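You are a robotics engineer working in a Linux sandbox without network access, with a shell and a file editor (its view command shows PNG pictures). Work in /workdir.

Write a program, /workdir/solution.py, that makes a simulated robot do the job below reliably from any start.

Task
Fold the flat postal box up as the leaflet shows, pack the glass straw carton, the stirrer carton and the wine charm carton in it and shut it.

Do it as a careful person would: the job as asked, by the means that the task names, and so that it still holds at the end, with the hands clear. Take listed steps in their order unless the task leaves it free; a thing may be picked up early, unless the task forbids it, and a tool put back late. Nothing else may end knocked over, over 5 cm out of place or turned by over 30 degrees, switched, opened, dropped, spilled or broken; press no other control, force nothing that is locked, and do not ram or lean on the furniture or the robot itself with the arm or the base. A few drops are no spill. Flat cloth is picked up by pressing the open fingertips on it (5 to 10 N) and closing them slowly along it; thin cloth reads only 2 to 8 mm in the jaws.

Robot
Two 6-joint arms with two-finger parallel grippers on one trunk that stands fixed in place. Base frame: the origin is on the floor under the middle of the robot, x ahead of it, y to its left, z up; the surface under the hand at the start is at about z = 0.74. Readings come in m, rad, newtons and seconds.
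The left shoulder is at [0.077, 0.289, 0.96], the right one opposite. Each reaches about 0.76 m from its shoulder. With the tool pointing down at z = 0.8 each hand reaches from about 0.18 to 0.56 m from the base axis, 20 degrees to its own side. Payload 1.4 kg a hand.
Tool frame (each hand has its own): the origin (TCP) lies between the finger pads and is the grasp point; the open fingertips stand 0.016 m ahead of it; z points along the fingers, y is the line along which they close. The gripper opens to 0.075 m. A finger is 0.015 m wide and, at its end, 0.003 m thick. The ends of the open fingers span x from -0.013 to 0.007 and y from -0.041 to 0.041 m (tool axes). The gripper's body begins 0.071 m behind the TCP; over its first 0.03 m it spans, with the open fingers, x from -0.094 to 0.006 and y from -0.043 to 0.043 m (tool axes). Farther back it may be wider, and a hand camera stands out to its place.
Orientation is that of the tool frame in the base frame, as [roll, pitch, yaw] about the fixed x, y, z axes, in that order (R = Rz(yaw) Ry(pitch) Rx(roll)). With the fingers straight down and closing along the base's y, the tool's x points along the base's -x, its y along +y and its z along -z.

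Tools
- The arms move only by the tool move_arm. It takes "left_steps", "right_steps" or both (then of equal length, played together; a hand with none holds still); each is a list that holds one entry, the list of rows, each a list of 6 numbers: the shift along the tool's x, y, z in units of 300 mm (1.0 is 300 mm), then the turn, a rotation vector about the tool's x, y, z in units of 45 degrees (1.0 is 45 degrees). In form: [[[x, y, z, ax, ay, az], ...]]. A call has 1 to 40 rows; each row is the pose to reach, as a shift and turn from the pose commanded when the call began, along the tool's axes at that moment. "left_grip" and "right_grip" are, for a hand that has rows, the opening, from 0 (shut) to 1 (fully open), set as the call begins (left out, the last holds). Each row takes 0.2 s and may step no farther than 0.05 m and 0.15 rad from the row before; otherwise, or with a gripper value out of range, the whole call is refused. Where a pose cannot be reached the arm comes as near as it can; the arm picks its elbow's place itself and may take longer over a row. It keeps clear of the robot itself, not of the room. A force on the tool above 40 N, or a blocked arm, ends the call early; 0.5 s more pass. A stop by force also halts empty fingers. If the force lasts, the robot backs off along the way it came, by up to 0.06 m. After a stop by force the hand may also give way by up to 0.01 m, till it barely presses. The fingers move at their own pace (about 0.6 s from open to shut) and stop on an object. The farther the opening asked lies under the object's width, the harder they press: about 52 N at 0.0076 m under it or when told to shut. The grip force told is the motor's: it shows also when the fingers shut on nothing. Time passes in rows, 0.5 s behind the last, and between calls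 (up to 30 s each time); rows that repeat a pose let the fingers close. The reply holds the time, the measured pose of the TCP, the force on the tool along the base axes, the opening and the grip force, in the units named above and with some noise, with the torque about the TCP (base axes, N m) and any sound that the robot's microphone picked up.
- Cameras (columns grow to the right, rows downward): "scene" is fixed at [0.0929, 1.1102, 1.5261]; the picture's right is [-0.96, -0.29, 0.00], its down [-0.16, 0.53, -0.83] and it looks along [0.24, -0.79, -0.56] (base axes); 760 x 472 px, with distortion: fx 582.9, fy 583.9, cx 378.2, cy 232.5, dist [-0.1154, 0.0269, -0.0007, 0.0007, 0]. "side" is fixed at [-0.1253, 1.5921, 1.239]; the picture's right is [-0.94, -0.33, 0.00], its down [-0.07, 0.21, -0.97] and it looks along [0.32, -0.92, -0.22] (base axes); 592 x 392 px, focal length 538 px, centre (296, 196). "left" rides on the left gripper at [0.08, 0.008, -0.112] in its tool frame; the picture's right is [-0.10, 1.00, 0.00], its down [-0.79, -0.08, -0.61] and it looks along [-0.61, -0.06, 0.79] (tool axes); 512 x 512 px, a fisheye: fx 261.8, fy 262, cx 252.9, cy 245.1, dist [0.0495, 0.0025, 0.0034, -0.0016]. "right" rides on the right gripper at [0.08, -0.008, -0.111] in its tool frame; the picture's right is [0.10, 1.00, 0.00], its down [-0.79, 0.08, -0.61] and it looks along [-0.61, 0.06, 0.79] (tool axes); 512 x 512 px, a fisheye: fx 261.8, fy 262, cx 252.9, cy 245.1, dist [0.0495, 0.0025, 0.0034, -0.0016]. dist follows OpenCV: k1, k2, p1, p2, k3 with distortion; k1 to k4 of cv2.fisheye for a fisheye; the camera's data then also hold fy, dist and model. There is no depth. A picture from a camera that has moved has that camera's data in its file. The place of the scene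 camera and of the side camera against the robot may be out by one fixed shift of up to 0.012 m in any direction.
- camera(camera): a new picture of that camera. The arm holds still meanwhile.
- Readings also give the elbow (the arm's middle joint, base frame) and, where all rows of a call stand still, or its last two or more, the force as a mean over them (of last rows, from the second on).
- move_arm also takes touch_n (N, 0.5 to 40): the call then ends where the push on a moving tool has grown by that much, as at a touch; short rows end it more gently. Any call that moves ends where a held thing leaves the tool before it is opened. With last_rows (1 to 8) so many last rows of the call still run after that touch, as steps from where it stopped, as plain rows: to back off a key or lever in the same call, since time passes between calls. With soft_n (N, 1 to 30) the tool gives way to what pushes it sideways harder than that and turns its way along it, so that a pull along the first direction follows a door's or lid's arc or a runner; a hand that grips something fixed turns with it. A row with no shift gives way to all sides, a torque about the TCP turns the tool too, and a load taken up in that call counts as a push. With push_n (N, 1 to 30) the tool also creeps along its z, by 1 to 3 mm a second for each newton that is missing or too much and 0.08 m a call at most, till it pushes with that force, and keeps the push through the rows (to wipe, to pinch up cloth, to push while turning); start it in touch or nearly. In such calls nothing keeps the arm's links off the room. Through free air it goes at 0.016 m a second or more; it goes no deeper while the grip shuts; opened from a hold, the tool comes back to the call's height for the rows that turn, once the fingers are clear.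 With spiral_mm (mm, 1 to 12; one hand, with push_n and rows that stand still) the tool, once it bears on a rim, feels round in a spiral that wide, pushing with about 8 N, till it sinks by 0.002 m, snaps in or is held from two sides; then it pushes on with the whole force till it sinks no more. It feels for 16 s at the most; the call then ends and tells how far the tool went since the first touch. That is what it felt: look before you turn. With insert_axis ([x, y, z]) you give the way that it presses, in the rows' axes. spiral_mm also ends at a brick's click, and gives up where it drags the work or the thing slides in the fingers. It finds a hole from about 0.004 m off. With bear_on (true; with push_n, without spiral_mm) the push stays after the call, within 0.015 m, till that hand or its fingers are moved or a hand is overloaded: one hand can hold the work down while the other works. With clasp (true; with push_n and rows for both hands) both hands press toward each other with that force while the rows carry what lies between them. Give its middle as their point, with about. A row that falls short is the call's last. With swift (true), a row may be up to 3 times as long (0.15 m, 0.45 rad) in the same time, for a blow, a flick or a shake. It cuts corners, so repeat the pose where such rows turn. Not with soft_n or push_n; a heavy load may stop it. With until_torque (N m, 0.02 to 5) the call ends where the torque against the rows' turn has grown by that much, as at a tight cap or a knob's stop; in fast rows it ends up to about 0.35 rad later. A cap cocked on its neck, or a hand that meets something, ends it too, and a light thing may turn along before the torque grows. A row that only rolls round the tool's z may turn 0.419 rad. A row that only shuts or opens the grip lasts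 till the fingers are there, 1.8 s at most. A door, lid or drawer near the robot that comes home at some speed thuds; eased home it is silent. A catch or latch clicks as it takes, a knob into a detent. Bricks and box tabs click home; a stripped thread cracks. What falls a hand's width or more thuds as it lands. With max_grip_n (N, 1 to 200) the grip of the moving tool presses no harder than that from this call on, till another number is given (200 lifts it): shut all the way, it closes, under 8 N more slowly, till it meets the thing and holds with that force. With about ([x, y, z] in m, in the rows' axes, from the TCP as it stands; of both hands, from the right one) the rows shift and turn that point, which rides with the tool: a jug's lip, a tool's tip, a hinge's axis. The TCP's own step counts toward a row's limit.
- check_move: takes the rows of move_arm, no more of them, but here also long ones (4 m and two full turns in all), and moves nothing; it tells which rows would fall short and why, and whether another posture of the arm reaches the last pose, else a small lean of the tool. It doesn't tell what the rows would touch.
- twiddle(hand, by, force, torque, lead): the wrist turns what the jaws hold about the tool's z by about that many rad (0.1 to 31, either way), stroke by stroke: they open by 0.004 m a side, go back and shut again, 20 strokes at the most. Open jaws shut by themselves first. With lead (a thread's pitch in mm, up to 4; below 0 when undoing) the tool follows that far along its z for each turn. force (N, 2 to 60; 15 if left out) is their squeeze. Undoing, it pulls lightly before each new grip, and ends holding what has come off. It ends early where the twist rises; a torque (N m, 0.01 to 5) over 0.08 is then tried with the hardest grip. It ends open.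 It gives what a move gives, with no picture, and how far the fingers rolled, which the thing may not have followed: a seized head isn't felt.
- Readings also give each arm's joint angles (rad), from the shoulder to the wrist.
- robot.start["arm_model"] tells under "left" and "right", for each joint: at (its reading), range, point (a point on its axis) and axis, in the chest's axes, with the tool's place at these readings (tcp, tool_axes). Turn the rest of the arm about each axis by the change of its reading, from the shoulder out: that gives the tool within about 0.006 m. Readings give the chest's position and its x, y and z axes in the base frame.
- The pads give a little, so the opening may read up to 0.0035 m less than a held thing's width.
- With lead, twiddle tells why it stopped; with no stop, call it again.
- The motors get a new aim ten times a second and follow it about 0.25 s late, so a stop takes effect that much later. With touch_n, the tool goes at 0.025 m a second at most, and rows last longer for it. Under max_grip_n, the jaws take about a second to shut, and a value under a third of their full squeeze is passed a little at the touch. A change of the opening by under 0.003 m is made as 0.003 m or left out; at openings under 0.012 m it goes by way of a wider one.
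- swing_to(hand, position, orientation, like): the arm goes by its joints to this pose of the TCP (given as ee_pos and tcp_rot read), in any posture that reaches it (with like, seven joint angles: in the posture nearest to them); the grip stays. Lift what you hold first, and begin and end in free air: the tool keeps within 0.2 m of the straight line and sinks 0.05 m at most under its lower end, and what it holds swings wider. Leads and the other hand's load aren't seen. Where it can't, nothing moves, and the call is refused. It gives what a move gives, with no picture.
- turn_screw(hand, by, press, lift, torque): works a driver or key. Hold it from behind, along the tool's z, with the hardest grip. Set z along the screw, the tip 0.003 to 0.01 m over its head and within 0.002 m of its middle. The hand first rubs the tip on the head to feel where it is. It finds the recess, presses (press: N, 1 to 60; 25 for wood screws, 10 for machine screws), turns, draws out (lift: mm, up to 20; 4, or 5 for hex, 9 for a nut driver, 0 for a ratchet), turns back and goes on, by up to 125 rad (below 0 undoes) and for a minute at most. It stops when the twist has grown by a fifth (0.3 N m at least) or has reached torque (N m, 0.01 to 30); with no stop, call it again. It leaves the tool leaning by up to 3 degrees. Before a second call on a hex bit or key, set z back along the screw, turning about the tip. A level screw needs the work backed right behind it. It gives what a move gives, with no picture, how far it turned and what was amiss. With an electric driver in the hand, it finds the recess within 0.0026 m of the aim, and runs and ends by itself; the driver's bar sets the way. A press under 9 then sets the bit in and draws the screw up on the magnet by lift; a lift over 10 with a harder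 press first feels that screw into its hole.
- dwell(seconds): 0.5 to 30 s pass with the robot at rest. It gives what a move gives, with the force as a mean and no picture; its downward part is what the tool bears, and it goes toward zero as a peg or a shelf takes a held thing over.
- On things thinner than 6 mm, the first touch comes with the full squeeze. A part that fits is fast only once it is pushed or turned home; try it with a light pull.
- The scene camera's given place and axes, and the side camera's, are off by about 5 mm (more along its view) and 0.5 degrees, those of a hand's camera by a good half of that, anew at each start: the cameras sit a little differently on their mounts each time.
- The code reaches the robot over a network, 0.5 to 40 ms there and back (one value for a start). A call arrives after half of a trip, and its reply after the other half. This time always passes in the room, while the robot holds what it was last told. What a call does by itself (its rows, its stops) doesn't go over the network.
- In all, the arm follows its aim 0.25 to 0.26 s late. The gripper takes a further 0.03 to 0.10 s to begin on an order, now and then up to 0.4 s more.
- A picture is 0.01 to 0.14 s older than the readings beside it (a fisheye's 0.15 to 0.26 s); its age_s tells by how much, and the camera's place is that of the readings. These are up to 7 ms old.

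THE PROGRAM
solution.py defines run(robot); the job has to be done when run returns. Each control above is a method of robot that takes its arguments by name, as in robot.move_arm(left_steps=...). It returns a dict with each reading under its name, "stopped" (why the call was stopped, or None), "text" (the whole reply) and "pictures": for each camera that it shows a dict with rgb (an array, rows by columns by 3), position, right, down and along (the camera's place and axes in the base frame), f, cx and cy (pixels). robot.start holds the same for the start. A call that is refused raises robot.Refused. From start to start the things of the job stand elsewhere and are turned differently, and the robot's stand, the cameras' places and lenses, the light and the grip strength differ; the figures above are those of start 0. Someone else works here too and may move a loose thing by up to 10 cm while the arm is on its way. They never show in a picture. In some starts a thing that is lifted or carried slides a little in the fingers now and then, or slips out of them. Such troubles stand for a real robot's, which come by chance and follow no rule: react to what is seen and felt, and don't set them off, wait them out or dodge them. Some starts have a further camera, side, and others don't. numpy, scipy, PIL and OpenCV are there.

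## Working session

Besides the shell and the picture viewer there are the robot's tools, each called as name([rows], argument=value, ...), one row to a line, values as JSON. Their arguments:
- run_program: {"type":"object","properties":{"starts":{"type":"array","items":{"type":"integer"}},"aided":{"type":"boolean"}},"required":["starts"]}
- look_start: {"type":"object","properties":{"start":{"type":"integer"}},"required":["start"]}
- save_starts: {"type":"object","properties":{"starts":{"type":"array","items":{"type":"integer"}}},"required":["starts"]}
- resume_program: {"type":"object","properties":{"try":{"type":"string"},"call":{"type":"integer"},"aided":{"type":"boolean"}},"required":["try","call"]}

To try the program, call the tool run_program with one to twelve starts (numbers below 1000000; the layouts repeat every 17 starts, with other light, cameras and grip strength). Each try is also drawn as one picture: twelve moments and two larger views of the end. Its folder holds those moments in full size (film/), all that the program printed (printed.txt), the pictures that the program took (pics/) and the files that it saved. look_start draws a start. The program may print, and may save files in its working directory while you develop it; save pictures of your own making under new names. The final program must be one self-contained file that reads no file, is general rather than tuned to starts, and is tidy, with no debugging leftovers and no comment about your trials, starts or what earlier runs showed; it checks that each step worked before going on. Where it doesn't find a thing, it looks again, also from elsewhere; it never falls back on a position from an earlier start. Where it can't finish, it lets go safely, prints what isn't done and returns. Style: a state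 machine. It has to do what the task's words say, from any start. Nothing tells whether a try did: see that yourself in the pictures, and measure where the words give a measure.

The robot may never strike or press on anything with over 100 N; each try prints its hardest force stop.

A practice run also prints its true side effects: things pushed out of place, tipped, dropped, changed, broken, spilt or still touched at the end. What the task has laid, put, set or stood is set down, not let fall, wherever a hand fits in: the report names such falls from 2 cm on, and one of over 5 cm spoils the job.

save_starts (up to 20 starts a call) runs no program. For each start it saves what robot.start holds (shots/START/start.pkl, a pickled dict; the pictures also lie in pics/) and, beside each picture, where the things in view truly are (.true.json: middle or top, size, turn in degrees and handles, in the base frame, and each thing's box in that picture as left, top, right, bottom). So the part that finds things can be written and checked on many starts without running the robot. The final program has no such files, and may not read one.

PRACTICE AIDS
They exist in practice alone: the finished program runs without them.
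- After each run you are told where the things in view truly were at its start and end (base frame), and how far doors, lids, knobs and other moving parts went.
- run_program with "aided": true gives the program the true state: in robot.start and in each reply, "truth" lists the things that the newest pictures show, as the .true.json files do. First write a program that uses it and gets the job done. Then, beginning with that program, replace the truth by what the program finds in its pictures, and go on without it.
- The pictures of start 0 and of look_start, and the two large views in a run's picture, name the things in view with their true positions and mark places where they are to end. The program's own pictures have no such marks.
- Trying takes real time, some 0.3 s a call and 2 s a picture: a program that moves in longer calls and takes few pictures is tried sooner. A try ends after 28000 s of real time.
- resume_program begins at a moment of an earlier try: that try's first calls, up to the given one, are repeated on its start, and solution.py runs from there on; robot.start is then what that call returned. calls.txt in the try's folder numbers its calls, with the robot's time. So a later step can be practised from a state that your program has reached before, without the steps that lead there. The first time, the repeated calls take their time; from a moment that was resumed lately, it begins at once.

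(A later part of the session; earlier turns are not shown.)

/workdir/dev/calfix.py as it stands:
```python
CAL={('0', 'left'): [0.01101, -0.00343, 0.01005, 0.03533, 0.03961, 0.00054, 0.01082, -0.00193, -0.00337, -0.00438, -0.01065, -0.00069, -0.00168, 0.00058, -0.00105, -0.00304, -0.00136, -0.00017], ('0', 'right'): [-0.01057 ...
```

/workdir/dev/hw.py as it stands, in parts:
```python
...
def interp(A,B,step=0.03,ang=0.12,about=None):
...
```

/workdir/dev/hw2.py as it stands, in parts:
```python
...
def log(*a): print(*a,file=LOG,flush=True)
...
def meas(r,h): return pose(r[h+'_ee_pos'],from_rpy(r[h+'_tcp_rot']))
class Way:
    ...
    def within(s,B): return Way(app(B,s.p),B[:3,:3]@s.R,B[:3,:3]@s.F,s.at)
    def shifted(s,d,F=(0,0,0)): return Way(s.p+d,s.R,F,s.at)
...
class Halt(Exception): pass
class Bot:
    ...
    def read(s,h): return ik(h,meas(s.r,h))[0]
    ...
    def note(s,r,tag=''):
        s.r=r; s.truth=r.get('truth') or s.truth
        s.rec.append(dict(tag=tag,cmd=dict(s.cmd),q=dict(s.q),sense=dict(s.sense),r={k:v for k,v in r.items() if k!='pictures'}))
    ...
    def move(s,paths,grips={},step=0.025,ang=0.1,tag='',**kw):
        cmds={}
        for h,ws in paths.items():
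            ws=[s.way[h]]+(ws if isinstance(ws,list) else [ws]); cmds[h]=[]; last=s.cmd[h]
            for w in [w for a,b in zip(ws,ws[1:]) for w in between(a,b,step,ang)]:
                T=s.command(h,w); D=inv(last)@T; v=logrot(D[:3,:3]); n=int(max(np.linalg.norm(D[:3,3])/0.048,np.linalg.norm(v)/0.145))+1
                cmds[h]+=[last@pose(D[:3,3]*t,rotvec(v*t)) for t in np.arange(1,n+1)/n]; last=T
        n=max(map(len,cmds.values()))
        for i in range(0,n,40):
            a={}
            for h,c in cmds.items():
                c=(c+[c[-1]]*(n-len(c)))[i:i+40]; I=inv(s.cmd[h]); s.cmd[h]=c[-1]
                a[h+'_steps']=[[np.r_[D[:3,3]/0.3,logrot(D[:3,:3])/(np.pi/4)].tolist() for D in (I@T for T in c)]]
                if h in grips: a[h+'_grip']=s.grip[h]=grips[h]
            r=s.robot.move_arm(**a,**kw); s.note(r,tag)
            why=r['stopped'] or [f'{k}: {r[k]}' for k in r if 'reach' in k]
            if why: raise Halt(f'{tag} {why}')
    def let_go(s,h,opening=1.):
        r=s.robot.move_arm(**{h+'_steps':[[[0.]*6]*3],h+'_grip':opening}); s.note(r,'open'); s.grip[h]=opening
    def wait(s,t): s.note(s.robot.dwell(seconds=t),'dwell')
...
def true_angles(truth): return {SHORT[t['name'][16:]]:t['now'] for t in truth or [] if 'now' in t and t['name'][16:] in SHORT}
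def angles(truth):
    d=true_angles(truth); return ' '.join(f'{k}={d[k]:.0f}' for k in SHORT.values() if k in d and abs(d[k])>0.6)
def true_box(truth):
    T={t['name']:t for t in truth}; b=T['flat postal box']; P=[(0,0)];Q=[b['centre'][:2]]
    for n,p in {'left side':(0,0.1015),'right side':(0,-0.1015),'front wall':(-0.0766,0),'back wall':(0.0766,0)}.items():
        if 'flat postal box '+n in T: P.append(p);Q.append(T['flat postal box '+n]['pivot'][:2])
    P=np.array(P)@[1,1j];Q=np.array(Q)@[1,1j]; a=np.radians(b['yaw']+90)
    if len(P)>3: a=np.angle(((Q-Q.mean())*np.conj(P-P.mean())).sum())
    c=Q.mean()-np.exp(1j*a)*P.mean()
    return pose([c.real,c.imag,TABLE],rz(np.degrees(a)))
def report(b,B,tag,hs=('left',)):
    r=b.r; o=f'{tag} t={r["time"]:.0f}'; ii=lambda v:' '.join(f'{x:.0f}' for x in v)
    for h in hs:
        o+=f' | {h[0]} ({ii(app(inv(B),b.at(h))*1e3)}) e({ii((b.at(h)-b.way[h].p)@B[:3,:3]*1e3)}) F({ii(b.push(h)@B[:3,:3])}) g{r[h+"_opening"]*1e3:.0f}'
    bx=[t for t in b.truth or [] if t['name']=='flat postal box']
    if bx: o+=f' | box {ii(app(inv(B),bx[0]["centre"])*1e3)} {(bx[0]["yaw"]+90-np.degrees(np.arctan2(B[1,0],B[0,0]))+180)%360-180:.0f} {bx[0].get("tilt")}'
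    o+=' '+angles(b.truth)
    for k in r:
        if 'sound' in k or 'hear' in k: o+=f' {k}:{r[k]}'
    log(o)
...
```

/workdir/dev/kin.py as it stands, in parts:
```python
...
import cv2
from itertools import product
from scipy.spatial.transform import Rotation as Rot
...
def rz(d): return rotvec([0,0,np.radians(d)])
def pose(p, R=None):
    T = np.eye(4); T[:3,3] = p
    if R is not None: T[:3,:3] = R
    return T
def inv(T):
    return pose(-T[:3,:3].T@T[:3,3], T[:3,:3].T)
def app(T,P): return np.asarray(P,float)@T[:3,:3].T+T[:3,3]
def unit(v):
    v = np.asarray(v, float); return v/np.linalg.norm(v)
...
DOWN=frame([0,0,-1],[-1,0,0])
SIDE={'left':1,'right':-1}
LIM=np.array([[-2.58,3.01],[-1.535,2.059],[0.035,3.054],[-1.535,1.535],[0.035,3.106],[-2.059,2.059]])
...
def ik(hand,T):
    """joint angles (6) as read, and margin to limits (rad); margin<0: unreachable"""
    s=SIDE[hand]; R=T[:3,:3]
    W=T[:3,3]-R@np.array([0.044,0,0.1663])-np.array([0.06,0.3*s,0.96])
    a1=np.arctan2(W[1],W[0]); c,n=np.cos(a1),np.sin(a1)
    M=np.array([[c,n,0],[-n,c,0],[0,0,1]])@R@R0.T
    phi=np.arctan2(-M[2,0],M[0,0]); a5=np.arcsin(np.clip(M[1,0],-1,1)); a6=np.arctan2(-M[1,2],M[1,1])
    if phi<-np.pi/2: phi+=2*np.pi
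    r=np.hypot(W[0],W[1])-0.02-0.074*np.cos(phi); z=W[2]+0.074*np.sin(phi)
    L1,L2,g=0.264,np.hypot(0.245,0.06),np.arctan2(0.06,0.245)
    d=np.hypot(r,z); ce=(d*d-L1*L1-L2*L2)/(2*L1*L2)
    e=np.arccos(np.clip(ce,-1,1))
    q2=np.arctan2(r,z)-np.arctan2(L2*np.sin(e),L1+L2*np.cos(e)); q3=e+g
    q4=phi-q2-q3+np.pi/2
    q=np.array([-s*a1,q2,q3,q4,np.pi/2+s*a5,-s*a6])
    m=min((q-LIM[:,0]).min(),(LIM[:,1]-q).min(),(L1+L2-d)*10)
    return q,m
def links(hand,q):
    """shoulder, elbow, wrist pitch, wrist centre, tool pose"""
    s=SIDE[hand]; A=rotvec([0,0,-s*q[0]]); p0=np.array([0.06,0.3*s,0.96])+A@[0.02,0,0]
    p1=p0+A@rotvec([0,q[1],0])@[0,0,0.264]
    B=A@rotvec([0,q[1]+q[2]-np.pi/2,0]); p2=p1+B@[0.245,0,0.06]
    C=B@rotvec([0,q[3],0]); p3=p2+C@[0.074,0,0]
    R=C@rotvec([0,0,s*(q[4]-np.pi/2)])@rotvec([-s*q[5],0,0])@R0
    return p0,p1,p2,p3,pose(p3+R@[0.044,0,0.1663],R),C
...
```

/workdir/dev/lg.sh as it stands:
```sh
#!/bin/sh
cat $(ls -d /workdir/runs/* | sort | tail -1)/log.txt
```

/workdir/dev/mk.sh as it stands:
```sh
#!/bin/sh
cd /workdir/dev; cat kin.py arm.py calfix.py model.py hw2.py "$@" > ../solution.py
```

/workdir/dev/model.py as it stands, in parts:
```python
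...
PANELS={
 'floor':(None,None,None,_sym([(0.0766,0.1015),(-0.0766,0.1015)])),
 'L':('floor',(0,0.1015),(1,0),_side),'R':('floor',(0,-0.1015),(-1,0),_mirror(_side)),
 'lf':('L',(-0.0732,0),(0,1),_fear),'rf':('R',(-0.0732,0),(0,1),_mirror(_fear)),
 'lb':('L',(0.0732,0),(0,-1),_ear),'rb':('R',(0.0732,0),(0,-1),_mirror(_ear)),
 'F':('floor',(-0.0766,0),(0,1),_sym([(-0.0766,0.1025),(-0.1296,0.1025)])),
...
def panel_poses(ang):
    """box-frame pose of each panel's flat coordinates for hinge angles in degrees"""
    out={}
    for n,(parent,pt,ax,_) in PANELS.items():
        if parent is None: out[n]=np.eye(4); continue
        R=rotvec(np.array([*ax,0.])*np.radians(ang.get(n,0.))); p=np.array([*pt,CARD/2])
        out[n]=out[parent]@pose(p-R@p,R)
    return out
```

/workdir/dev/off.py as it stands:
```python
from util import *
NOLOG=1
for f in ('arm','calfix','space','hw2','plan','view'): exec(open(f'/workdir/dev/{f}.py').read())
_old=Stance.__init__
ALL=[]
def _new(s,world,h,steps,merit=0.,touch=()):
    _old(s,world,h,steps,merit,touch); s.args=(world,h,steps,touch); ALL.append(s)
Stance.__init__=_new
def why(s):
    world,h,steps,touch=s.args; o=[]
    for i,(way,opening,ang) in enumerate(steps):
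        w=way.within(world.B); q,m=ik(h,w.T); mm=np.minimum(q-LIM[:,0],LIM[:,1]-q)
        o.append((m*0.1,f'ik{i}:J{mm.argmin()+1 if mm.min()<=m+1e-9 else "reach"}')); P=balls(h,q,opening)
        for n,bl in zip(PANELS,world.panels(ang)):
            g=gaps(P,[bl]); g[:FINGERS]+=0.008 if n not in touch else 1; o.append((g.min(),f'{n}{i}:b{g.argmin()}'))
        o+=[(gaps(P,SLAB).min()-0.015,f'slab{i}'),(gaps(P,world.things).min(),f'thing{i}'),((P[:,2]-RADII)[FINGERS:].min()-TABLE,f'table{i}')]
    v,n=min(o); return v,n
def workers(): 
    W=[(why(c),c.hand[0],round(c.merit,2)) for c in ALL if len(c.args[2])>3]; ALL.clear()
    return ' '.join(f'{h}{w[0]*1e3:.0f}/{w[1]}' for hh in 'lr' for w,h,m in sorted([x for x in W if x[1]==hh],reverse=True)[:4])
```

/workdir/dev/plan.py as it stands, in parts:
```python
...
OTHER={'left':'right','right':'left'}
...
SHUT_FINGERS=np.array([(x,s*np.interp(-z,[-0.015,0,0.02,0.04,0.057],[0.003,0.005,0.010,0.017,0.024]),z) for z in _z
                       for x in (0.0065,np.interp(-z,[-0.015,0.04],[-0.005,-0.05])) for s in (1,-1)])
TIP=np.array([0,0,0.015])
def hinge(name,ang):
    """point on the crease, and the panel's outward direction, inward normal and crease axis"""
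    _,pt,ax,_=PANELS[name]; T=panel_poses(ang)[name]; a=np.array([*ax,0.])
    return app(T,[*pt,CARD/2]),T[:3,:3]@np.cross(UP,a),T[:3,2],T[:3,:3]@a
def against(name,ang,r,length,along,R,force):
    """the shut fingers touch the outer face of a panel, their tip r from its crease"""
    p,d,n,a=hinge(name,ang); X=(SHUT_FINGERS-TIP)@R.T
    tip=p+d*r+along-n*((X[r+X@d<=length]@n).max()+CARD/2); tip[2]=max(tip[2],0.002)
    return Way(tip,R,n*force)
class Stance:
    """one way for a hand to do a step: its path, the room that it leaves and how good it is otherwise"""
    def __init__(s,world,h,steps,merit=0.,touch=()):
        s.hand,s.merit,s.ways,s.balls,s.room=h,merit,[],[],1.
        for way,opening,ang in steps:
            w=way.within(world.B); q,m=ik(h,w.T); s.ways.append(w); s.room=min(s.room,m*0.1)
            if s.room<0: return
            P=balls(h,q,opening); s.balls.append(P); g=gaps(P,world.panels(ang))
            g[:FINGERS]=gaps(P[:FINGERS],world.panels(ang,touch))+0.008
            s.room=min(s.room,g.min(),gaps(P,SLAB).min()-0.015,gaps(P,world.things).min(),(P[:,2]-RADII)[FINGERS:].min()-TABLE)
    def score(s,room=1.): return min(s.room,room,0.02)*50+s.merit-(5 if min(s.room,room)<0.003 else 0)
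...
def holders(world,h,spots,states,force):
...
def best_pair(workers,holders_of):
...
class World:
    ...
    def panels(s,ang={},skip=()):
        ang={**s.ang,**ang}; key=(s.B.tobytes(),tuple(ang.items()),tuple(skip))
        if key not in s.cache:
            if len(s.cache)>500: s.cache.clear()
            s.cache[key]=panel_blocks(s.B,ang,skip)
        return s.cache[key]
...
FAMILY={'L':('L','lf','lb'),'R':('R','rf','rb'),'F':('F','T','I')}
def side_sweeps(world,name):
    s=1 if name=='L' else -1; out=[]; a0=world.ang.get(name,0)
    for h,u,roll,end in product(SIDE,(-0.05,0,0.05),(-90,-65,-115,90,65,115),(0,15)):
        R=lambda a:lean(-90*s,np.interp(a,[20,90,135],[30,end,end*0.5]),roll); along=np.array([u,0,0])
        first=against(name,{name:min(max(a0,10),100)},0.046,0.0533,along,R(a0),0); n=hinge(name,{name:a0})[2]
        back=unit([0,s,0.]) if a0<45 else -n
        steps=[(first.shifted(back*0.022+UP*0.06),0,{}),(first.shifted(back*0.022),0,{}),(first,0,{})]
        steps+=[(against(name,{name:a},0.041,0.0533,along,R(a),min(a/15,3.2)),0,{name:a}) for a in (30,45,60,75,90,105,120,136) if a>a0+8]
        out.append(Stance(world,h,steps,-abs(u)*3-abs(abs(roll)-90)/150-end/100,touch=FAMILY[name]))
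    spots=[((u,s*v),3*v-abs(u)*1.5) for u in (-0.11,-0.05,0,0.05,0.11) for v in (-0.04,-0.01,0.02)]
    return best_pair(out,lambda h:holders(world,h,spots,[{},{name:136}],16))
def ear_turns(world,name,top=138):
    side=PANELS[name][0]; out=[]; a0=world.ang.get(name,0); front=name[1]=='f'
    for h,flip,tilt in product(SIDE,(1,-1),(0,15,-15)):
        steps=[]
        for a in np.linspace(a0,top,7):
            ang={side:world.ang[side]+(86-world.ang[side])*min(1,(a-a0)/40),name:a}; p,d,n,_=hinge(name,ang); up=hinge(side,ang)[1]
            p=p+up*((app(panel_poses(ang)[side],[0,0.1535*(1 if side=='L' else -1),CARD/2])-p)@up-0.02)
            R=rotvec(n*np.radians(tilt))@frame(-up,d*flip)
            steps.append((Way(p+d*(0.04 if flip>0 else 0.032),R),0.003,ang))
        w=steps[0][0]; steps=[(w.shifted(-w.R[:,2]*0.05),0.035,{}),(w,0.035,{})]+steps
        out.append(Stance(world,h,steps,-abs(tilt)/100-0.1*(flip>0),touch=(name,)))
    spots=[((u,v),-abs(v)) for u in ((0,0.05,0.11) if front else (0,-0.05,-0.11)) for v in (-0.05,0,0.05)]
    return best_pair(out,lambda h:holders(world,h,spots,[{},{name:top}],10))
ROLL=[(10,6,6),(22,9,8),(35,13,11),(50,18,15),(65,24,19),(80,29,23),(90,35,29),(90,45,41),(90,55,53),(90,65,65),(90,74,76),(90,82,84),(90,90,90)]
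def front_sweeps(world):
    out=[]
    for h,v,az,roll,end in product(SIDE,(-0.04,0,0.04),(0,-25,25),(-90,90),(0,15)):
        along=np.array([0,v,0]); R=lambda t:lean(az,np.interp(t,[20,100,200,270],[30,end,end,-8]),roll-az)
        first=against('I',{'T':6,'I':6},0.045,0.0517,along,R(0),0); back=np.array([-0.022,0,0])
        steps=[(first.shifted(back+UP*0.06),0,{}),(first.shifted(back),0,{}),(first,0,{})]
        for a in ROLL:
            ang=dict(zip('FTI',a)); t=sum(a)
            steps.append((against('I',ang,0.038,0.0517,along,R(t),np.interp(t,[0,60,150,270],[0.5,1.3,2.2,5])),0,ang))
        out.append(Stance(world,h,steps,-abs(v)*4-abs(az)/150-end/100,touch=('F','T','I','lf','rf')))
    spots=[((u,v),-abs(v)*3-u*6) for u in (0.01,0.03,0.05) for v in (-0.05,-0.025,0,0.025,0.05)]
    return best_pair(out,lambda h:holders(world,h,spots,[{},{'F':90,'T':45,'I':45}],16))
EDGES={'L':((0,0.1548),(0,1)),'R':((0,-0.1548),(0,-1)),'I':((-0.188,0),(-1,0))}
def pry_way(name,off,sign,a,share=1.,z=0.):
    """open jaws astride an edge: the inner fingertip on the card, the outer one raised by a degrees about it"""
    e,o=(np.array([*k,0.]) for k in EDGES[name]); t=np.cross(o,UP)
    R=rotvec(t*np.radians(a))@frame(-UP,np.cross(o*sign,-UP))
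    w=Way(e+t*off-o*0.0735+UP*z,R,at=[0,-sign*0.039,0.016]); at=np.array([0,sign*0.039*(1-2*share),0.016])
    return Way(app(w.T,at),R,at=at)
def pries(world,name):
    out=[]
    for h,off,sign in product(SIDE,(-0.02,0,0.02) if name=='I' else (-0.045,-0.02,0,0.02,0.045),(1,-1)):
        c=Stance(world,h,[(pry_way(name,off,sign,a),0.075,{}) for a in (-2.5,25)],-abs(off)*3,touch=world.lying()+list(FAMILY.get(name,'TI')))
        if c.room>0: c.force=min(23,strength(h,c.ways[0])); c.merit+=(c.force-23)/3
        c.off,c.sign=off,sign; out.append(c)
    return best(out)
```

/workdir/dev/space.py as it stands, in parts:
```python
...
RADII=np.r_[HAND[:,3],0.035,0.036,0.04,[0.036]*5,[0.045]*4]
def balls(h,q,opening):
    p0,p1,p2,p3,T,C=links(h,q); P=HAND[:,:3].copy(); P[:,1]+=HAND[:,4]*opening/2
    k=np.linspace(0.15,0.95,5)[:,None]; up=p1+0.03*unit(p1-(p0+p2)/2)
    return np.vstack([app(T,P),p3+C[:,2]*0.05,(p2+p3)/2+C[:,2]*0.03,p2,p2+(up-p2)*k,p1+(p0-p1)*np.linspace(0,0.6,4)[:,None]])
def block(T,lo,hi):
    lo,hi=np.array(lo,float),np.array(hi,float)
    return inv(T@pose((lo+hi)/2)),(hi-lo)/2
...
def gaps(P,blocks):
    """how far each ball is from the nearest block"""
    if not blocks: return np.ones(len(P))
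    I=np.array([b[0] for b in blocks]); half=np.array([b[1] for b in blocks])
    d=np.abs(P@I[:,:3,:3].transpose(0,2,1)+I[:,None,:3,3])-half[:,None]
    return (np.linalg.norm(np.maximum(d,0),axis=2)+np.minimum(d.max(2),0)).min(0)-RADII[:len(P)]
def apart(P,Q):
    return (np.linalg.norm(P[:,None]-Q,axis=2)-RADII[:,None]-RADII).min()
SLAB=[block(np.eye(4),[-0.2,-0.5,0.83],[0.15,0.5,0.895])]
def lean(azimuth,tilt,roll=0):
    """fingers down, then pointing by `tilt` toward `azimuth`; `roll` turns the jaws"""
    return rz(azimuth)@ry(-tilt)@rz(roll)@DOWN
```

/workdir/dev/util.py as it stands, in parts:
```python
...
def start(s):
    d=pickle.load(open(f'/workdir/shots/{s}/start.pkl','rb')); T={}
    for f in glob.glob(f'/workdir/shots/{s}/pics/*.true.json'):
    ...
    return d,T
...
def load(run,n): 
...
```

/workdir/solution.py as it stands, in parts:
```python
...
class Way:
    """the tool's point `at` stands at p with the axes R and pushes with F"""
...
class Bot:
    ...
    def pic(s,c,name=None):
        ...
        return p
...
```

```bash
cd /workdir/dev; python3 - <<'E'
s=open('plan.py').read()
a=s.index('def against('); b=s.index('class Stance')
s=s[:a]+'''def against(name,ang,spot,R,force=0.):
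    """the shut fingers touch the outer face of a panel, their tip behind `spot` of the blank"""
    T=panel_poses(ang)[name]; X=(SHUT_FINGERS-TIP)@R.T; Y=X@T[:3,:3]+[*spot,0]; outline=np.array(PANELS[name][3])
    on=((Y[:,:2]>=outline.min(0))&(Y[:,:2]<=outline.max(0))).all(1)
    tip=app(T,[*spot,-Y[on,2].max()]); tip[2]=max(tip[2],-X[:,2].min())
    return Way(tip,R,T[:3,2]*force)
def bite(R,inward):
    """how far the fingertips get under an edge that stands a centimetre above the table"""
    X=(SHUT_FINGERS-TIP)@R.T; z=X[:,2]-X[:,2].min(); far=X@inward
    return far[z<0.004].max()-far[(z>0.009)&(z<0.014)].max()
def leans(azimuth,turns=(0,-25,25,-50,50),tilts=(32,42)):
    return [(lean(azimuth+t,k,r),-abs(t)/250) for t,k,r in product(turns,tilts,range(-135,181,45))]
def stances(world,options,touch,enough=10):
    """the best few of the options (merit, hand, steps) that leave room"""
    out=[]
    for merit,h,steps in sorted(options,key=lambda o:-o[0]):
        c=Stance(world,h,steps(),merit,touch)
        if c.room>0.003: out.append(c)
        if sum(c.room>0.012 for c in out)>=enough*3: break
    return out
'''+s[b:]
a=s.index('def side_sweeps'); b=s.index('EDGES=')
s=s[:a]+'''def side_sweeps(world,name):
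    s=1 if name=='L' else -1; a0=world.ang.get(name,0); inward=np.array([0,-s,0.])
    def steps(u,R):
        first=against(name,{name:max(a0,10)},(u,s*0.148),R); back=-inward if a0<45 else -hinge(name,{name:a0})[2]
        yield first.shifted(back*0.022+UP*0.06),0,{}
        yield first.shifted(back*0.022),0,{}
        yield first,0,{}
        for a in (30,45,60,75,90,105,120,136):
            if a>a0+8: yield against(name,{name:a},(u,s*0.143),R,min(a/15,3.4)),0,{name:a}
    options=[(m-abs(u)*3+min(bite(R,inward),0.005)*100,h,partial(steps,u,R)) for R,m in leans(-90*s) if bite(R,inward)>0.001 for h in SIDE for u in (-0.05,0,0.05)]
    spots=[((u,s*v),3*v-abs(u)*1.5) for u in (-0.11,-0.05,0,0.05,0.11) for v in (-0.04,-0.01,0.02)]
    return best_pair(stances(world,options,FAMILY[name]),lambda h:holders(world,h,spots,[{},{name:136}],16))
def ear_sweeps(world,name,top=138):
    side=PANELS[name][0]; a0=world.ang.get(name,0); s=1 if side=='L' else -1; f=-1 if name[1]=='f' else 1; rest=world.ang[side]
    def steps(R):
        spot=(f*0.115,s*0.13); first=against(name,{side:rest,name:a0},spot,R); back=-hinge(name,{side:rest,name:a0})[2]*0.012
        yield first.shifted(back+UP*0.055),0,{}
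        yield first.shifted(back),0,{}
        for a in np.linspace(a0+10,top,8):
            force=(8+0.41*a)/45; ang={side:min(rest+10*force*np.cos(np.radians(a)),90),name:a}
            yield against(name,ang,spot,R,force),0,ang
    Rs=[(lean(0,0,r),0.) for r in range(0,360,30)]+[(R,m-0.1) for R,m in leans(90+90*f,(0,-60,60,-110,110),(15,30))]
    def reach_out(R):
        X=(SHUT_FINGERS-TIP)@R.T; X=X[X[:,2]<0.025]
        return max((X@hinge(name,{side:90,name:a})[2]).max() for a in (0,70,top,top))+np.abs(X[:,:2]).max()
    options=[(m-reach_out(R)*15,h,partial(steps,R)) for R,m in Rs for h in SIDE]
    spots=[((-f*u,v),-abs(v)) for u in (0,0.05,0.11) for v in (-0.05,0,0.05)]
    return best_pair(stances(world,options,(name,)),lambda h:holders(world,h,spots,[{},{name:top}],10))
ROLL=[(10,6,6),(22,9,8),(35,13,11),(50,18,15),(65,24,19),(80,29,23),(90,35,29),(90,45,41),(90,55,53),(90,65,65),(90,74,76)]
def front_sweeps(world):
    inward=np.array([1.,0,0])
    def steps(v,R):
        first=against('I',{'T':6,'I':6},(-0.181,v),R); back=-0.022*inward
        yield first.shifted(back+UP*0.06),0,{}
        yield first.shifted(back),0,{}
        yield first,0,{}
        for a in ROLL:
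            ang=dict(zip('FTI',a)); yield against('I',ang,(-0.175,v),R,np.interp(sum(a),[0,60,150,270],[0.5,1.3,2.2,5])),0,ang
    options=[(m-abs(v)*4+min(bite(R,inward),0.005)*100,h,partial(steps,v,R)) for R,m in leans(0,(0,-25,25,-50,50,-65,65)) if bite(R,inward)>0.001 for h in SIDE for v in (-0.04,0,0.04)]
    spots=[((u,v),-abs(v)*3-u*6) for u in (0.01,0.03,0.05) for v in (-0.05,-0.025,0,0.025,0.05)]
    return best_pair(stances(world,options,('F','T','I','lf','rf')),lambda h:holders(world,h,spots,[{},{'F':90,'T':45,'I':45}],16))
'''+s[b:]
s=s.replace("g=gaps(P,world.panels(ang))\n            g[:FINGERS]=gaps(P[:FINGERS],world.panels(ang,touch))+0.008","g=gaps(P,world.panels(ang)+world.things)\n            g[:FINGERS]=gaps(P[:FINGERS],world.panels(ang,touch)+world.things)+0.008").replace("gaps(P,SLAB).min()-0.015,gaps(P,world.things).min(),","gaps(P,SLAB).min()-0.015,")
open('plan.py','w').write(s)
s=open('model.py').read()
s=s.replace('''    out={}
    for n,(parent''','''    return _poses(tuple(ang.get(n,0.) for n in PANELS))
@lru_cache(2000)
def _poses(values):
    out={}; ang=dict(zip(PANELS,values))
    for n,(parent''')
open('model.py','w').write(s)
s=open('off.py').read()
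s=s.replace("    _old(s,world","    steps=list(steps); _old(s,world")
s+='''
def things_of(T):
    out=[]
    for n,t in T.items():
        if 'carton' in n and 'size' in t or 'tray' in n:
            h=np.array(t['size'])/2; out.append(block(pose(t['centre'],rz(t['yaw'])),-h,h))
    return out
'''
open('off.py','w').write(s)
E
sed -i 's/^from itertools import product$/from itertools import product\nfrom functools import partial, lru_cache/' kin.py
cat > t1.py <<'E'
from off import *
import time
def show(n,r):
    (p,top)=r
    return f'{n}:{top:.1f}{p[0].hand[0]}' if p else f'{n}:--'
for c in ((0.39,0.2),(0.44,0.2),(0.39,0.26)):
  for a in (0,20,40,60,80):
    B=pose([*c,0.74],rz(a)); tray=[block(np.eye(4),[0.25,-0.25,0.74],[0.58,c[1]-0.215,0.752]),block(np.eye(4),[0.25,-0.25,0.74],[0.58,c[1]-0.24,0.764])]; t=time.time(); o=[]
    o.append(show('L',side_sweeps(World(B,{'L':12},tray),'L'))); o.append(show('R',side_sweeps(World(B,{'L':80,'R':12},tray),'R')))
    for e in ('lf','rf','lb','rb'): o.append(show(e,ear_sweeps(World(B,{'L':80,'R':80},tray),e)))
    o.append(show('F',front_sweeps(World(B,dict(L=80,R=80,lf=80,rf=80,lb=80,rb=80,T=6,I=6),tray)))); ALL.clear()
    print(c,a,' '.join(o),f'{time.time()-t:.0f}s',flush=True)
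E
python3 t1.py
```

```text
(0.39, 0.2) 0 L:2.1l R:2.2r lf:0.9l rf:1.1r lb:1.3l rb:0.9l F:-- 3s
(0.39, 0.2) 20 L:2.1l R:2.1r lf:0.7l rf:1.3r lb:1.3l rb:0.9l F:-- 2s
(0.39, 0.2) 40 L:1.9l R:1.9r lf:-6.2l rf:1.4r lb:1.3l rb:0.9l F:0.8r 3s
(0.39, 0.2) 60 L:1.3l R:-- lf:0.1r rf:1.4r lb:1.4l rb:1.1l F:1.6r 3s
(0.39, 0.2) 80 L:-- R:-- lf:1.4r rf:1.2r lb:1.4l rb:1.3l F:1.5r 3s
(0.44, 0.2) 0 L:2.0l R:2.2r lf:0.9l rf:1.2r lb:1.1l rb:0.7l F:-- 2s
(0.44, 0.2) 20 L:2.1l R:2.0r lf:0.7l rf:1.4r lb:1.3l rb:0.6l F:-9.5l 2s
(0.44, 0.2) 40 L:2.1l R:1.8r lf:0.5l rf:1.4r lb:1.4l rb:0.6l F:1.8r 3s
(0.44, 0.2) 60 L:2.0l R:-- lf:1.0r rf:1.4r lb:1.4l rb:0.8l F:1.9r 3s
(0.44, 0.2) 80 L:1.6l R:-- lf:1.4r rf:0.3r lb:1.4l rb:0.9l F:1.5r 3s
(0.39, 0.26) 0 L:1.9l R:2.3r lf:0.8l rf:0.8r lb:1.2l rb:0.9l F:-- 2s
(0.39, 0.26) 20 L:2.0l R:2.0r lf:-1.1l rf:-8.0l lb:1.3l rb:1.0l F:-- 2s
(0.39, 0.26) 40 L:1.8l R:1.8r lf:-8.0l rf:1.4r lb:1.3l rb:1.1l F:0.8r 3s
(0.39, 0.26) 60 L:1.2l R:-- lf:-8.8l rf:-6.8l lb:1.3l rb:1.1l F:1.5r 2s
(0.39, 0.26) 80 L:-- R:-- lf:1.4r rf:-7.1l lb:1.4l rb:1.3l F:1.5r 2s
```

```bash
cd /workdir/dev; cat > ops.py <<'E'
PARK={h:Way([0.33,0.08+0.3*s,0.97],DOWN) for h,s in SIDE.items()}
class Job:
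    def __init__(s,b): s.b=b; s.world=World(np.eye(4)); s.seen={}; s.rng=np.random.default_rng(0)
    def look(s):
        T={t['name']:t for t in s.b.truth}; s.seen.update(T); w=s.world
        if 'flat postal box' in T: w.B=true_box(s.b.truth)
        w.ang.update(true_angles(s.b.truth)); w.things=[]
        for n,t in s.seen.items():
            if 'carton' in n and 'size' in t or 'tray' in n:
                h=np.array(t['size'])/2; w.things.append(block(pose(t['centre'],rz(t['yaw'])),-h,h))
    def arm_balls(s,h):
        b=s.b; return [balls(h,ik(h,T)[0],b.r[h+'_opening']) for T in (b.way[h].T,b.cmd[h])]
    def route(s,h,goal,opening):
        others=s.arm_balls(OTHER[h]); blocks=s.world.panels()+s.world.things; start=s.b.way[h]
        def room(q):
            P=balls(h,q,opening)
            return min(gaps(P,blocks).min(),gaps(P,SLAB).min()-0.01,(P[:,2]-RADII).min()-TABLE,min(apart(P,Q) for Q in others)-0.015),P[0]
        q0,q1=ik(h,start.T)[0],ik(h,goal.T)[0]; ends=[room(q0),room(q1)]
        def path(via):
            qs=[q0]+via+[q1]; out=[]
            for a,c in zip(qs,qs[1:]):
                n=int(np.abs((c-a)*[1.5,1.5,1.3,1,1,0.6]).max()/0.07)+1; out+=[a+(c-a)*t for t in np.arange(1,n+1)/n]
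            for q in out[len(out)//2::3]+out:
                r,p=room(q)
                if r<min(0.022,*(e+0.2*np.linalg.norm(p-k) for e,k in ends))-0.003: return None
            return [Way(app(T,goal.at),T[:3,:3],at=goal.at) for T in (links(h,q)[4] for q in out)]
        def raised(w,d):
            q,m=ik(h,w.shifted(np.array(d)).T); return np.clip(q,LIM[:,0]+0.08,LIM[:,1]-0.08)
        park=ik(h,PARK[h].T)[0]
        tries=[[]]+[v for z in (0.05,0.11,0.18) for a,c in [(raised(start,UP*z),raised(goal,UP*z))] for v in ([a],[c],[a,c],[a,park,c])]
        for k in range(150):
            jog=lambda:s.rng.normal([0,0.04*SIDE[h],0.1],0.06)
            via=tries[k] if k<len(tries) else [raised(start,jog())]+[park]*(k%2)+[raised(goal,jog())]
            ways=path(via)
            if ways: return ways
        raise Halt(f'no free way for the {h} arm {ends}')
    def travel(s,h,goal,grip=None,**kw):
        b=s.b; opening=max(b.r[h+'_opening'],0.075*(grip or 0)) if grip!=0 else 0
        if grip==0 and b.grip[h]!=0: b.let_go(h,0.)
        b.move({h:s.route(h,goal,opening)},{} if grip is None else {h:grip},step=0.04,ang=0.14,**kw)
    def park(s,h): s.travel(h,PARK[h])
    def press(s,h,w,force,grip=0):
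        s.travel(h,w.shifted(UP*0.06),grip); s.b.move({h:[w.shifted(UP*0.012),w.shifted(UP*0.004),w,w,w.shifted(0,-UP*force)]})
    def lift(s,h,z=0.06):
        w=s.b.way[h]; s.b.move({h:[w.shifted(0),w.shifted(0),w.shifted(UP*z)]})
    def pry(s,name,N,top=34):
        b=s.b; c=pries(s.world,name); h=c.hand; W=lambda *a,**k:pry_way(name,c.off,c.sign,*a,**k).within(s.world.B)
        log('pry',name,h,c.off,c.sign,f'{c.force:.0f} room {c.room*1e3:.0f}')
        s.travel(h,W(-2.5,z=0.04),1)
        b.move({h:[W(-2.5,z=0.01),W(-2.5,z=0.005),W(-2.5),W(-2.5),W(-2.5,0.8).shifted(0,-UP*c.force)]})
        b.move({h:[b.way[h]]*5},{h:0},max_grip_n=N); o=''
        for a in np.arange(-2.5,top,2.5):
            b.move({h:W(a).shifted(0,-UP*c.force)},ang=0.04); A=true_angles(b.truth)
            o+=f' {A.get(name,0)+(A.get("T",0) if name=="I" else 0):.0f}({b.r[h+"_grasp_force"]:.0f},{b.r[h+"_opening"]*1e3:.0f})'
            if b.r[h+'_opening']<0.048: break
        b.let_go(h,max_grip_n=200); s.lift(h,0.04); s.look(); log(o,'->',angles(b.truth))
    def sweep(s,pair,wait=12,tag=''):
        (c,k),top=pair; b=s.b; h=c.hand; B=s.world.B
        log(tag,h,f'score {top:.1f} rooms {c.room*1e3:.0f} {k.room*1e3:.0f} {k.spare*1e3:.0f} F {k.force:.0f} z',c.ways[0].R[:,2]@B[:3,:3],'hold',app(inv(B),k.ways[0].p))
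        s.park(h); s.press(k.hand,k.ways[0],k.force); s.travel(h,c.ways[0],0)
        for w in c.ways[1:]:
            b.move({h:w},step=0.008); report(b,B,' ',(h,))
        b.wait(wait); report(b,B,'held',SIDE)
        return c,k
E
python3 - <<'E'
s=open('hw2.py').read()
s=s.replace("def let_go(s,h,opening=1.):","def let_go(s,h,opening=1.,**kw):").replace("h+'_grip':opening}); s.note(r,'open')","h+'_grip':opening},**kw); s.note(r,'open')")
open('hw2.py','w').write(s)
E
cat > mk.sh <<'E'
#!/bin/sh
cd /workdir/dev; cat kin.py arm.py calfix.py model.py space.py hw2.py plan.py ops.py "$@" > ../solution.py
E
cat > e1.py <<'E'
def experiment(b):
    j=Job(b); j.look(); j.park('right'); B=j.world.B; W=lambda *a,**k:Way(*a,**k).within(j.world.B)
    def drag(p,d,turn,F,grip,tag):
        j.look(); B=j.world.B; w=W([*p,0.001],DOWN); j.press('left',w,F,grip); report(b,B,tag)
        b.move({'left':[Way(w.p+d,rz(turn)@w.R,-UP*F+(unit(d)*F*0.4 if np.any(d) else 0))]*2},step=0.01); report(b,B,tag); j.lift('left',0.03)
    drag((0,0),np.array([0,0.05,0]),0,8,0,'slide')
    drag((0,0),np.zeros(3),30,8,1,'spin')
    drag((0.1,0.11),np.zeros(3),30,10,1,'spin ear')
    drag((0.2,0.13),np.array([-0.03,0.06,0]),0,8,0,'wing')
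    drag((0.125,0.14),np.array([-0.04,0.04,0]),0,8,0,'ear')
    drag((-0.12,-0.135),np.array([0.06,0,0]),0,8,0,'ear')
E
./mk.sh e1.py
```

```text
(no output)
```

run_program(starts=[0], aided=true)

```text
start 0: the program ran to its end; ended at 32 s after 17 calls; force stops 1, the hardest at 40 N; side effects: none; picture: runs/019_start0/film.png
truly, at the start (base frame, m): flat postal box middle [0.393, 0.166, 0.741], turned -92.0 degrees; glass straw carton middle [0.25, -0.158, 0.753], turned 71.0 degrees; flat postal box inside top [0.395, 0.166, 0.743], turned -92.0 degrees; stirrer carton middle [0.319, -0.185, 0.753], turned 68.0 degrees; wine charm carton middle [0.387, -0.213, 0.754], turned 65.0 degrees; white order tray middle [0.319, -0.185, 0.746], turned 68.0 degrees; flat postal box front wall middle [0.29, 0.169, 0.741], turned to -0.0 degrees (shut 90.0, open 0.0); flat postal box wall top middle [0.26, 0.17, 0.741], turned to -0.0 degrees (shut 90.0, open 0.0); flat postal box right front ear middle [0.287, 0.041, 0.741], turned to -0.0 degrees (shut 90.0, open 0.0); flat postal box inner wall middle [0.231, 0.171, 0.741], turned to 0.0 degrees (shut 90.0, open 0.0); flat postal box right side middle [0.39, 0.038, 0.741], turned to 0.0 degrees (shut 90.0, open 0.0); flat postal box left front ear middle [0.295, 0.297, 0.741], turned to -0.0 degrees (shut 90.0, open 0.0); flat postal box back wall middle [0.497, 0.162, 0.741], turned to -0.0 degrees (shut 90.0, open 0.0); flat postal box left side middle [0.397, 0.294, 0.741], turned to 0.0 degrees (shut 90.0, open 0.0); flat postal box right back ear middle [0.492, 0.035, 0.741], turned to 0.0 degrees (shut 90.0, open 0.0); flat postal box left back ear middle [0.5, 0.29, 0.741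], turned to 0.0 degrees (shut 90.0, open 0.0)
truly, at the end (base frame, m): flat postal box middle [0.396, 0.193, 0.742], turned -91.0 degrees; glass straw carton middle [0.25, -0.158, 0.753], turned 71.0 degrees; flat postal box inside top [0.398, 0.193, 0.743], turned -91.0 degrees; stirrer carton middle [0.319, -0.185, 0.753], turned 68.0 degrees; wine charm carton middle [0.387, -0.213, 0.754], turned 65.0 degrees; flat postal box left back ear middle [0.501, 0.32, 0.742], turned to 0.0 degrees (shut 90.0, open 0.0); flat postal box left lid wing middle [0.602, 0.308, 0.742], turned to 0.1 degrees (shut 90.0, open 0.0); flat postal box back wall middle [0.5, 0.192, 0.741], turned to -0.0 degrees (shut 90.0, open 0.0); flat postal box lid middle [0.598, 0.191, 0.741], turned to 0.0 degrees (shut 90.0, open 0.0); flat postal box left side middle [0.398, 0.322, 0.742], turned to 0.0 degrees (shut 90.0, open 0.0); flat postal box lid flap middle [0.691, 0.19, 0.742], turned to 0.0 degrees (shut 90.0, open 0.0); flat postal box left front ear middle [0.296, 0.323, 0.742], turned to 0.0 degrees (shut 90.0, open 0.0); white order tray middle [0.319, -0.185, 0.746], turned 68.0 degrees; flat postal box right lid wing middle [0.6, 0.074, 0.742], turned to 0.0 degrees (shut 90.0, open 0.0); flat postal box right back ear middle [0.497, 0.064, 0.742], turned to 0.2 degrees (shut 90.0, open 0.0); flat postal box front wall middle [0.293, 0.195, 0.742], turned to 0.0 degrees (shut 90.0, open 0.0)
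truly, parts that move: flat postal box front wall turns from 90 (shut) to 0 (open) degrees: -0 at the start, -0 to -0 on the way, 0 at the end; flat postal box wall top turns from 90 (shut) to 0 (open) degrees: -0 at the start, -0 to -0 on the way, -0 at the end; flat postal box right front ear turns from 90 (shut) to 0 (open) degrees: -0 at the start, -0 to -0 on the way, 0 at the end; flat postal box inner wall turns from 90 (shut) to 0 (open) degrees: 0 at the start, 0 to 0 on the way, -0 at the end; flat postal box right side turns from 90 (shut) to 0 (open) degrees: 0 at the start, 0 to 0.1 on the way, 0.1 at the end; flat postal box left front ear turns from 90 (shut) to 0 (open) degrees: -0 at the start, -0 to -0 on the way, 0 at the end; flat postal box back wall turns from 90 (shut) to 0 (open) degrees: -0 at the start, -0 to -0 on the way, -0 at the end; flat postal box left side turns from 90 (shut) to 0 (open) degrees: 0 at the start, 0 to 0.1 on the way, 0 at the end
```

```bash
cd /workdir/dev; ./lg.sh
```

```text
slide t=7 | l (-0 1 1) e(-0 1 0) F(-0 -0 -7) g0 | box -0 0 1 -0 0 
slide t=8 | l (-1 48 2) e(1 -2 1) F(-0 4 -8) g0 | box -2 30 1 -1 0 
spin t=13 | l (-2 -0 1) e(-2 -0 0) F(1 -0 -8) g75 | box -0 -0 1 0 0 
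spin t=15 | l (2 1 2) e(2 1 1) F(1 -1 -10) g75 | box -0 1 1 0 0 
spin ear t=22 | l (100 110 1) e(0 0 0) F(0 -0 -10) g75 | box -0 0 1 -0 0 
spin ear t=23 | l (86 105 2) e(-14 -5 1) F(6 1 -15) g75 | box 4 -4 1 2 0 
HALT  stopped in row 5 (left hand): the force on the tool passed its limit at 40 N (the readings are from after the stop); the commanded pose is now the measured one
```

```bash
cd /workdir/dev; cat > t1.py <<'E'
from off import *
R=pickle.load(open('../runs/019_start0/rec.pkl','rb'))
for k in R[-3:]:
    r=k['r']; print(r['left_ee_pos'],r['left_contact_force'],np.round(r['left_joint angles'],2),ik('left',meas(r,'left'))[1],ik('left',k['cmd']['left']),k['cmd']['left'][:3,3])
print(R[-1]['r']['text'][:600])
E
python3 t1.py
```

```text
[0.4973, 0.304, 0.7878] [3.5, -0.1, -1.8] [-0.07  0.93  0.    1.24  0.94  1.53  0.42] 0.5991611715748894 (array([-0.069 ,  0.9177,  1.2274,  0.9405,  1.5424,  0.4285]), np.float64(0.5944856405122216)) [0.502  0.3075 0.7961]
[0.5454, 0.3195, 0.8093] [-12.5, -0.5, -1.1] [-0.05  1.21  0.    0.61  1.28  1.54 -0.05] 0.09184662391778398 (array([-0.0419,  1.2172,  0.6128,  1.2807,  1.5419, -0.0592]), np.float64(0.08931848401331766)) [0.543  0.318  0.8051]
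[0.572, 0.3202, 0.7812] [-6.2, 1.1, 0.9] [-0.04  1.39  0.    0.35  1.3   1.54 -0.05] 0.008871401333663265 (array([-0.0423,  1.5683,  0.246 ,  1.3499,  1.5449, -0.0605]), np.float64(2.187584480783933e-05)) [0.5465 0.3189 0.7206]
time: 32.0
left_ee_pos: [0.572, 0.3202, 0.7812]
left_tcp_rot: [-3.114, 0.105, 3.138]
left_contact_force: [-6.2, 1.1, 0.9]
left_torque: [-0.06, -0.12, -0.06]
left_opening: 0.0
left_grasp_force: 0.0
left_joint angles: [-0.045, 1.391, 0.0, 0.349, 1.299, 1.538, -0.049]
left_elbow: [0.3391, 0.3129, 1.0069]
right_ee_pos: [0.3328, -0.2221, 0.9871]
right_tcp_rot: [-3.105, -0.021, 3.119]
right_contact_force: [1.6, 0.8, 0.5]
right_torque: [-0.01, 0.0, 0.04]
right_opening: 0.075
right_grasp_force: 0.1
right_joint angles: [0.253, 0.234, 0.0, 1.541, 1.398, 1.6, 0.276]
right_elbow: [0.1379, -0.2798, 1.217]
```

```bash
cd /workdir/dev; sed -i 's/(L1+L2-d)\*10)/(L1+L2-0.009-d)*10)/' kin.py
cat > e1.py <<'E'
def experiment(b):
    j=Job(b); j.look(); j.park('right'); w=j.world
    for name in 'LR':
        for N in (13,15,17):
            j.pry(name,N)
            if w.ang[name]>7: break
        c,k=j.sweep(side_sweeps(w,name),tag=name)
        b.move({c.hand:[x.shifted(0) for x in c.ways[-2:-5:-1]]+[c.ways[-4].shifted(UP*0.06)]}); j.lift(k.hand); j.look(); log(angles(b.truth)); j.park('right')
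    for name in ('lf','rf','lb','rb'):
        c,k=j.sweep(ear_sweeps(w,name),tag=name)
        b.move({c.hand:[x.shifted(0) for x in c.ways[-2:-6:-1]]+[c.ways[-5].shifted(UP*0.06)]}); j.lift(k.hand); j.look(); log(angles(b.truth)); j.park('right')
    b.pic('scene','s0')
E
./mk.sh e1.py
```

```text
(no output)
```

run_program(starts=[0], aided=true)

```text
start 0: the program ran to its end; ended at 152 s after 86 calls; force stops 0; side effects: none; picture: runs/020_start0/film.png
truly, at the start (base frame, m): flat postal box middle [0.393, 0.166, 0.741], turned -92.0 degrees; glass straw carton middle [0.25, -0.158, 0.753], turned 71.0 degrees; flat postal box inside top [0.395, 0.166, 0.743], turned -92.0 degrees; stirrer carton middle [0.319, -0.185, 0.753], turned 68.0 degrees; wine charm carton middle [0.387, -0.213, 0.754], turned 65.0 degrees; white order tray middle [0.319, -0.185, 0.746], turned 68.0 degrees; flat postal box front wall middle [0.29, 0.169, 0.741], turned to -0.0 degrees (shut 90.0, open 0.0); flat postal box wall top middle [0.26, 0.17, 0.741], turned to -0.0 degrees (shut 90.0, open 0.0); flat postal box right front ear middle [0.287, 0.041, 0.741], turned to -0.0 degrees (shut 90.0, open 0.0); flat postal box inner wall middle [0.231, 0.171, 0.741], turned to 0.0 degrees (shut 90.0, open 0.0); flat postal box right side middle [0.39, 0.038, 0.741], turned to 0.0 degrees (shut 90.0, open 0.0); flat postal box left front ear middle [0.295, 0.297, 0.741], turned to -0.0 degrees (shut 90.0, open 0.0); flat postal box back wall middle [0.497, 0.162, 0.741], turned to -0.0 degrees (shut 90.0, open 0.0); flat postal box left side middle [0.397, 0.294, 0.741], turned to 0.0 degrees (shut 90.0, open 0.0); flat postal box right back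 ear middle [0.492, 0.035, 0.741], turned to 0.0 degrees (shut 90.0, open 0.0); flat postal box left back ear middle [0.5, 0.29, 0.741], turned to 0.0 degrees (shut 90.0, open 0.0)
truly, at the end (base frame, m): flat postal box middle [0.395, 0.164, 0.741], turned -91.0 degrees; glass straw carton middle [0.25, -0.158, 0.753], turned 71.0 degrees; flat postal box inside top [0.396, 0.164, 0.743], turned -91.0 degrees; stirrer carton middle [0.319, -0.185, 0.753], turned 68.0 degrees; wine charm carton middle [0.387, -0.213, 0.754], turned 65.0 degrees; flat postal box right side middle [0.392, 0.036, 0.745], turned to 6.9 degrees (shut 90.0, open 0.0); flat postal box right front ear middle [0.29, 0.038, 0.745], turned to 0.2 degrees (shut 90.0, open 0.0); flat postal box right back ear middle [0.495, 0.034, 0.745], turned to 0.2 degrees (shut 90.0, open 0.0); flat postal box front wall middle [0.291, 0.166, 0.742], turned to 0.4 degrees (shut 90.0, open 0.0); flat postal box back wall middle [0.498, 0.162, 0.742], turned to 0.0 degrees (shut 90.0, open 0.0); flat postal box wall top middle [0.261, 0.167, 0.742], turned to -0.1 degrees (shut 90.0, open 0.0); flat postal box inner wall middle [0.232, 0.167, 0.742], turned to -0.0 degrees (shut 90.0, open 0.0); flat postal box right lid wing middle [0.597, 0.043, 0.742], turned to 0.0 degrees (shut 90.0, open 0.0); flat postal box left side middle [0.397, 0.27, 0.768], turned to 79.7 degrees (shut 90.0, open 0.0); flat postal box lid middle [0.596, 0.16, 0.742], turned to -0.1 degrees (shut 90.0, open 0.0); flat postal box left front ear middle [0.294, 0.273, 0.767], turned to -1.1 degrees (shut 90.0, open 0.0)
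truly, parts that move: flat postal box front wall turns from 90 (shut) to 0 (open) degrees: -0 at the start, -0 to 0.5 on the way, 0.4 at the end; flat postal box wall top turns from 90 (shut) to 0 (open) degrees: -0 at the start, -0.1 to -0 on the way, -0.1 at the end; flat postal box right front ear turns from 90 (shut) to 0 (open) degrees: -0 at the start, -0 to 0.2 on the way, 0.2 at the end; flat postal box inner wall turns from 90 (shut) to 0 (open) degrees: 0 at the start, 0 to 0 on the way, -0 at the end; flat postal box right side turns from 90 (shut) to 0 (open) degrees: 0 at the start, 0 to 27.6 on the way, 6.9 at the end; flat postal box left front ear turns from 90 (shut) to 0 (open) degrees: -0 at the start, -2.3 to -0 on the way, -1.1 at the end; flat postal box back wall turns from 90 (shut) to 0 (open) degrees: -0 at the start, -0 to 0.2 on the way, 0 at the end; flat postal box left side turns from 90 (shut) to 0 (open) degrees: 0 at the start, 0 to 135.5 on the way, 79.7 at the end
```

```bash
cd /workdir/dev; ./lg.sh | cut -c1-190
```

```text
pry L left 0 1 23 room 74
 0(8,69) 3(8,69) 7(14,69) 10(12,69) 13(10,68) 17(10,68) 20(8,68) 5(0,52) 5(0,36) -> L=5
pry L left 0 1 23 room 72
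 5(10,70) 8(10,69) 10(9,69) 12(4,60) 13(15,50) 16(15,50) 18(15,50) 20(14,50) 22(14,50) 25(14,50) 28(10,49) 30(11,49) 32(10,49) 35(10,49) 37(10,49) -> L=12
L left score 2.1 rooms 36 34 37 F 16 z [ 0.     -0.5299 -0.848 ] hold [-0.05   0.02   0.001]
  t=71 | l (-1 172 1) e(-1 0 -1) F(-0 0 1) g0 | box 1 0 1 -0 0 L=12
  t=72 | l (0 153 0) e(0 2 -1) F(0 -1 0) g0 | box 1 0 1 -0 0 L=12
  t=73 | l (-0 150 8) e(-0 6 -2) F(-0 -3 1) g0 | box 1 0 1 -0 0 L=21
  t=74 | l (-0 144 21) e(-0 7 -3) F(-1 -4 2) g0 | box 1 0 1 -0 0 L=36
  t=75 | l (-0 131 34) e(-0 4 -1) F(-1 -4 2) g0 | box 1 0 1 -0 0 L=55
  t=76 | l (1 120 39) e(1 3 -1) F(-0 -4 2) g0 | box 1 0 1 -0 0 L=70
  t=77 | l (0 110 39) e(0 5 -4) F(-1 -4 2) g0 | box 1 0 1 -0 0 L=83
  t=78 | l (1 98 39) e(1 3 -4) F(-1 -3 1) g0 | box 1 0 1 -0 0 L=101
  t=79 | l (0 87 36) e(0 4 -3) F(-1 -4 -1) g0 | box 1 0 1 -0 0 L=116
  t=80 | l (0 77 29) e(0 4 -3) F(-1 -3 -1) g0 | box 1 0 1 -0 0 L=134
held t=92 | l (0 77 28) e(0 3 -3) F(-2 -2 -0) g0 | r (-51 26 9) e(-1 6 8) F(-1 -2 -15) g0 | box 1 1 1 -0 0 L=136 lf=-2 lb=-2
L=80 lf=-1 lb=-1
pry R left 0 -1 23 room 65
 0(9,69) 2(9,69) 6(8,69) 9(14,69) 13(13,68) 16(12,68) 19(10,68) 22(9,68) 6(0,49) 6(0,32) -> L=80 R=6 lf=-1
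pry R left 0 -1 23 room 63
HALT  stopped in row 2 (left hand): the held thing left the tool; the commanded pose is now the measured one
```

```bash
cd /workdir/dev; python3 - <<'E'
s=open('hw2.py').read()
s=s.replace("""            if why: raise Halt(f'{tag} {why}')
""","""            if why:
                for h in cmds: s.resync(h)
                raise Halt(f'{tag} {why}')
    def resync(s,h):
        s.cmd[h]=meas(s.r,h); s.tau[h]=np.zeros(6); T=s.T(h); s.way[h]=Way(app(T,TIP),T[:3,:3]); s.q[h]=s.read(h)
""")
open('hw2.py','w').write(s)
s=open('ops.py').read()
s=s.replace("""        for a in np.arange(-2.5,top,2.5):
            b.move({h:W(a).shifted(0,-UP*c.force)},ang=0.04); A=true_angles(b.truth)
""","""        for a in np.arange(0.5,top,3):
            try: b.move({h:W(a).shifted(0,-UP*c.force)},{h:0},ang=0.04,max_grip_n=N)
            except Halt as e: o+=str(e); break
            A=true_angles(b.truth)
""").replace("<0.048: break","<0.044: break")
open('ops.py','w').write(s)
E
grep -n "" ../runs/020_start0/calls.txt | sed -n '58,72p' | cut -c1-60 | tr '\n' ';'; ./mk.sh e1.py
```

```text
58:58 112.8 s move_arm;59:59 113.5 s move_arm;60:60 114.5 s move_arm;61:61 115.4 s move_arm;62:62 116.8 s move_arm;63:63 117.8 s move_arm;64:64 118.7 s move_arm;65:65 119.6 s move_arm;66:66 120.5 s move_arm;67:67 122.2 s move_arm;68:68 123.1 s move_arm;69:69 124.4 s move_arm;70:70 126.5 s move_arm;71:71 128.5 s move_arm;72:72 131.0 s move_arm;
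```

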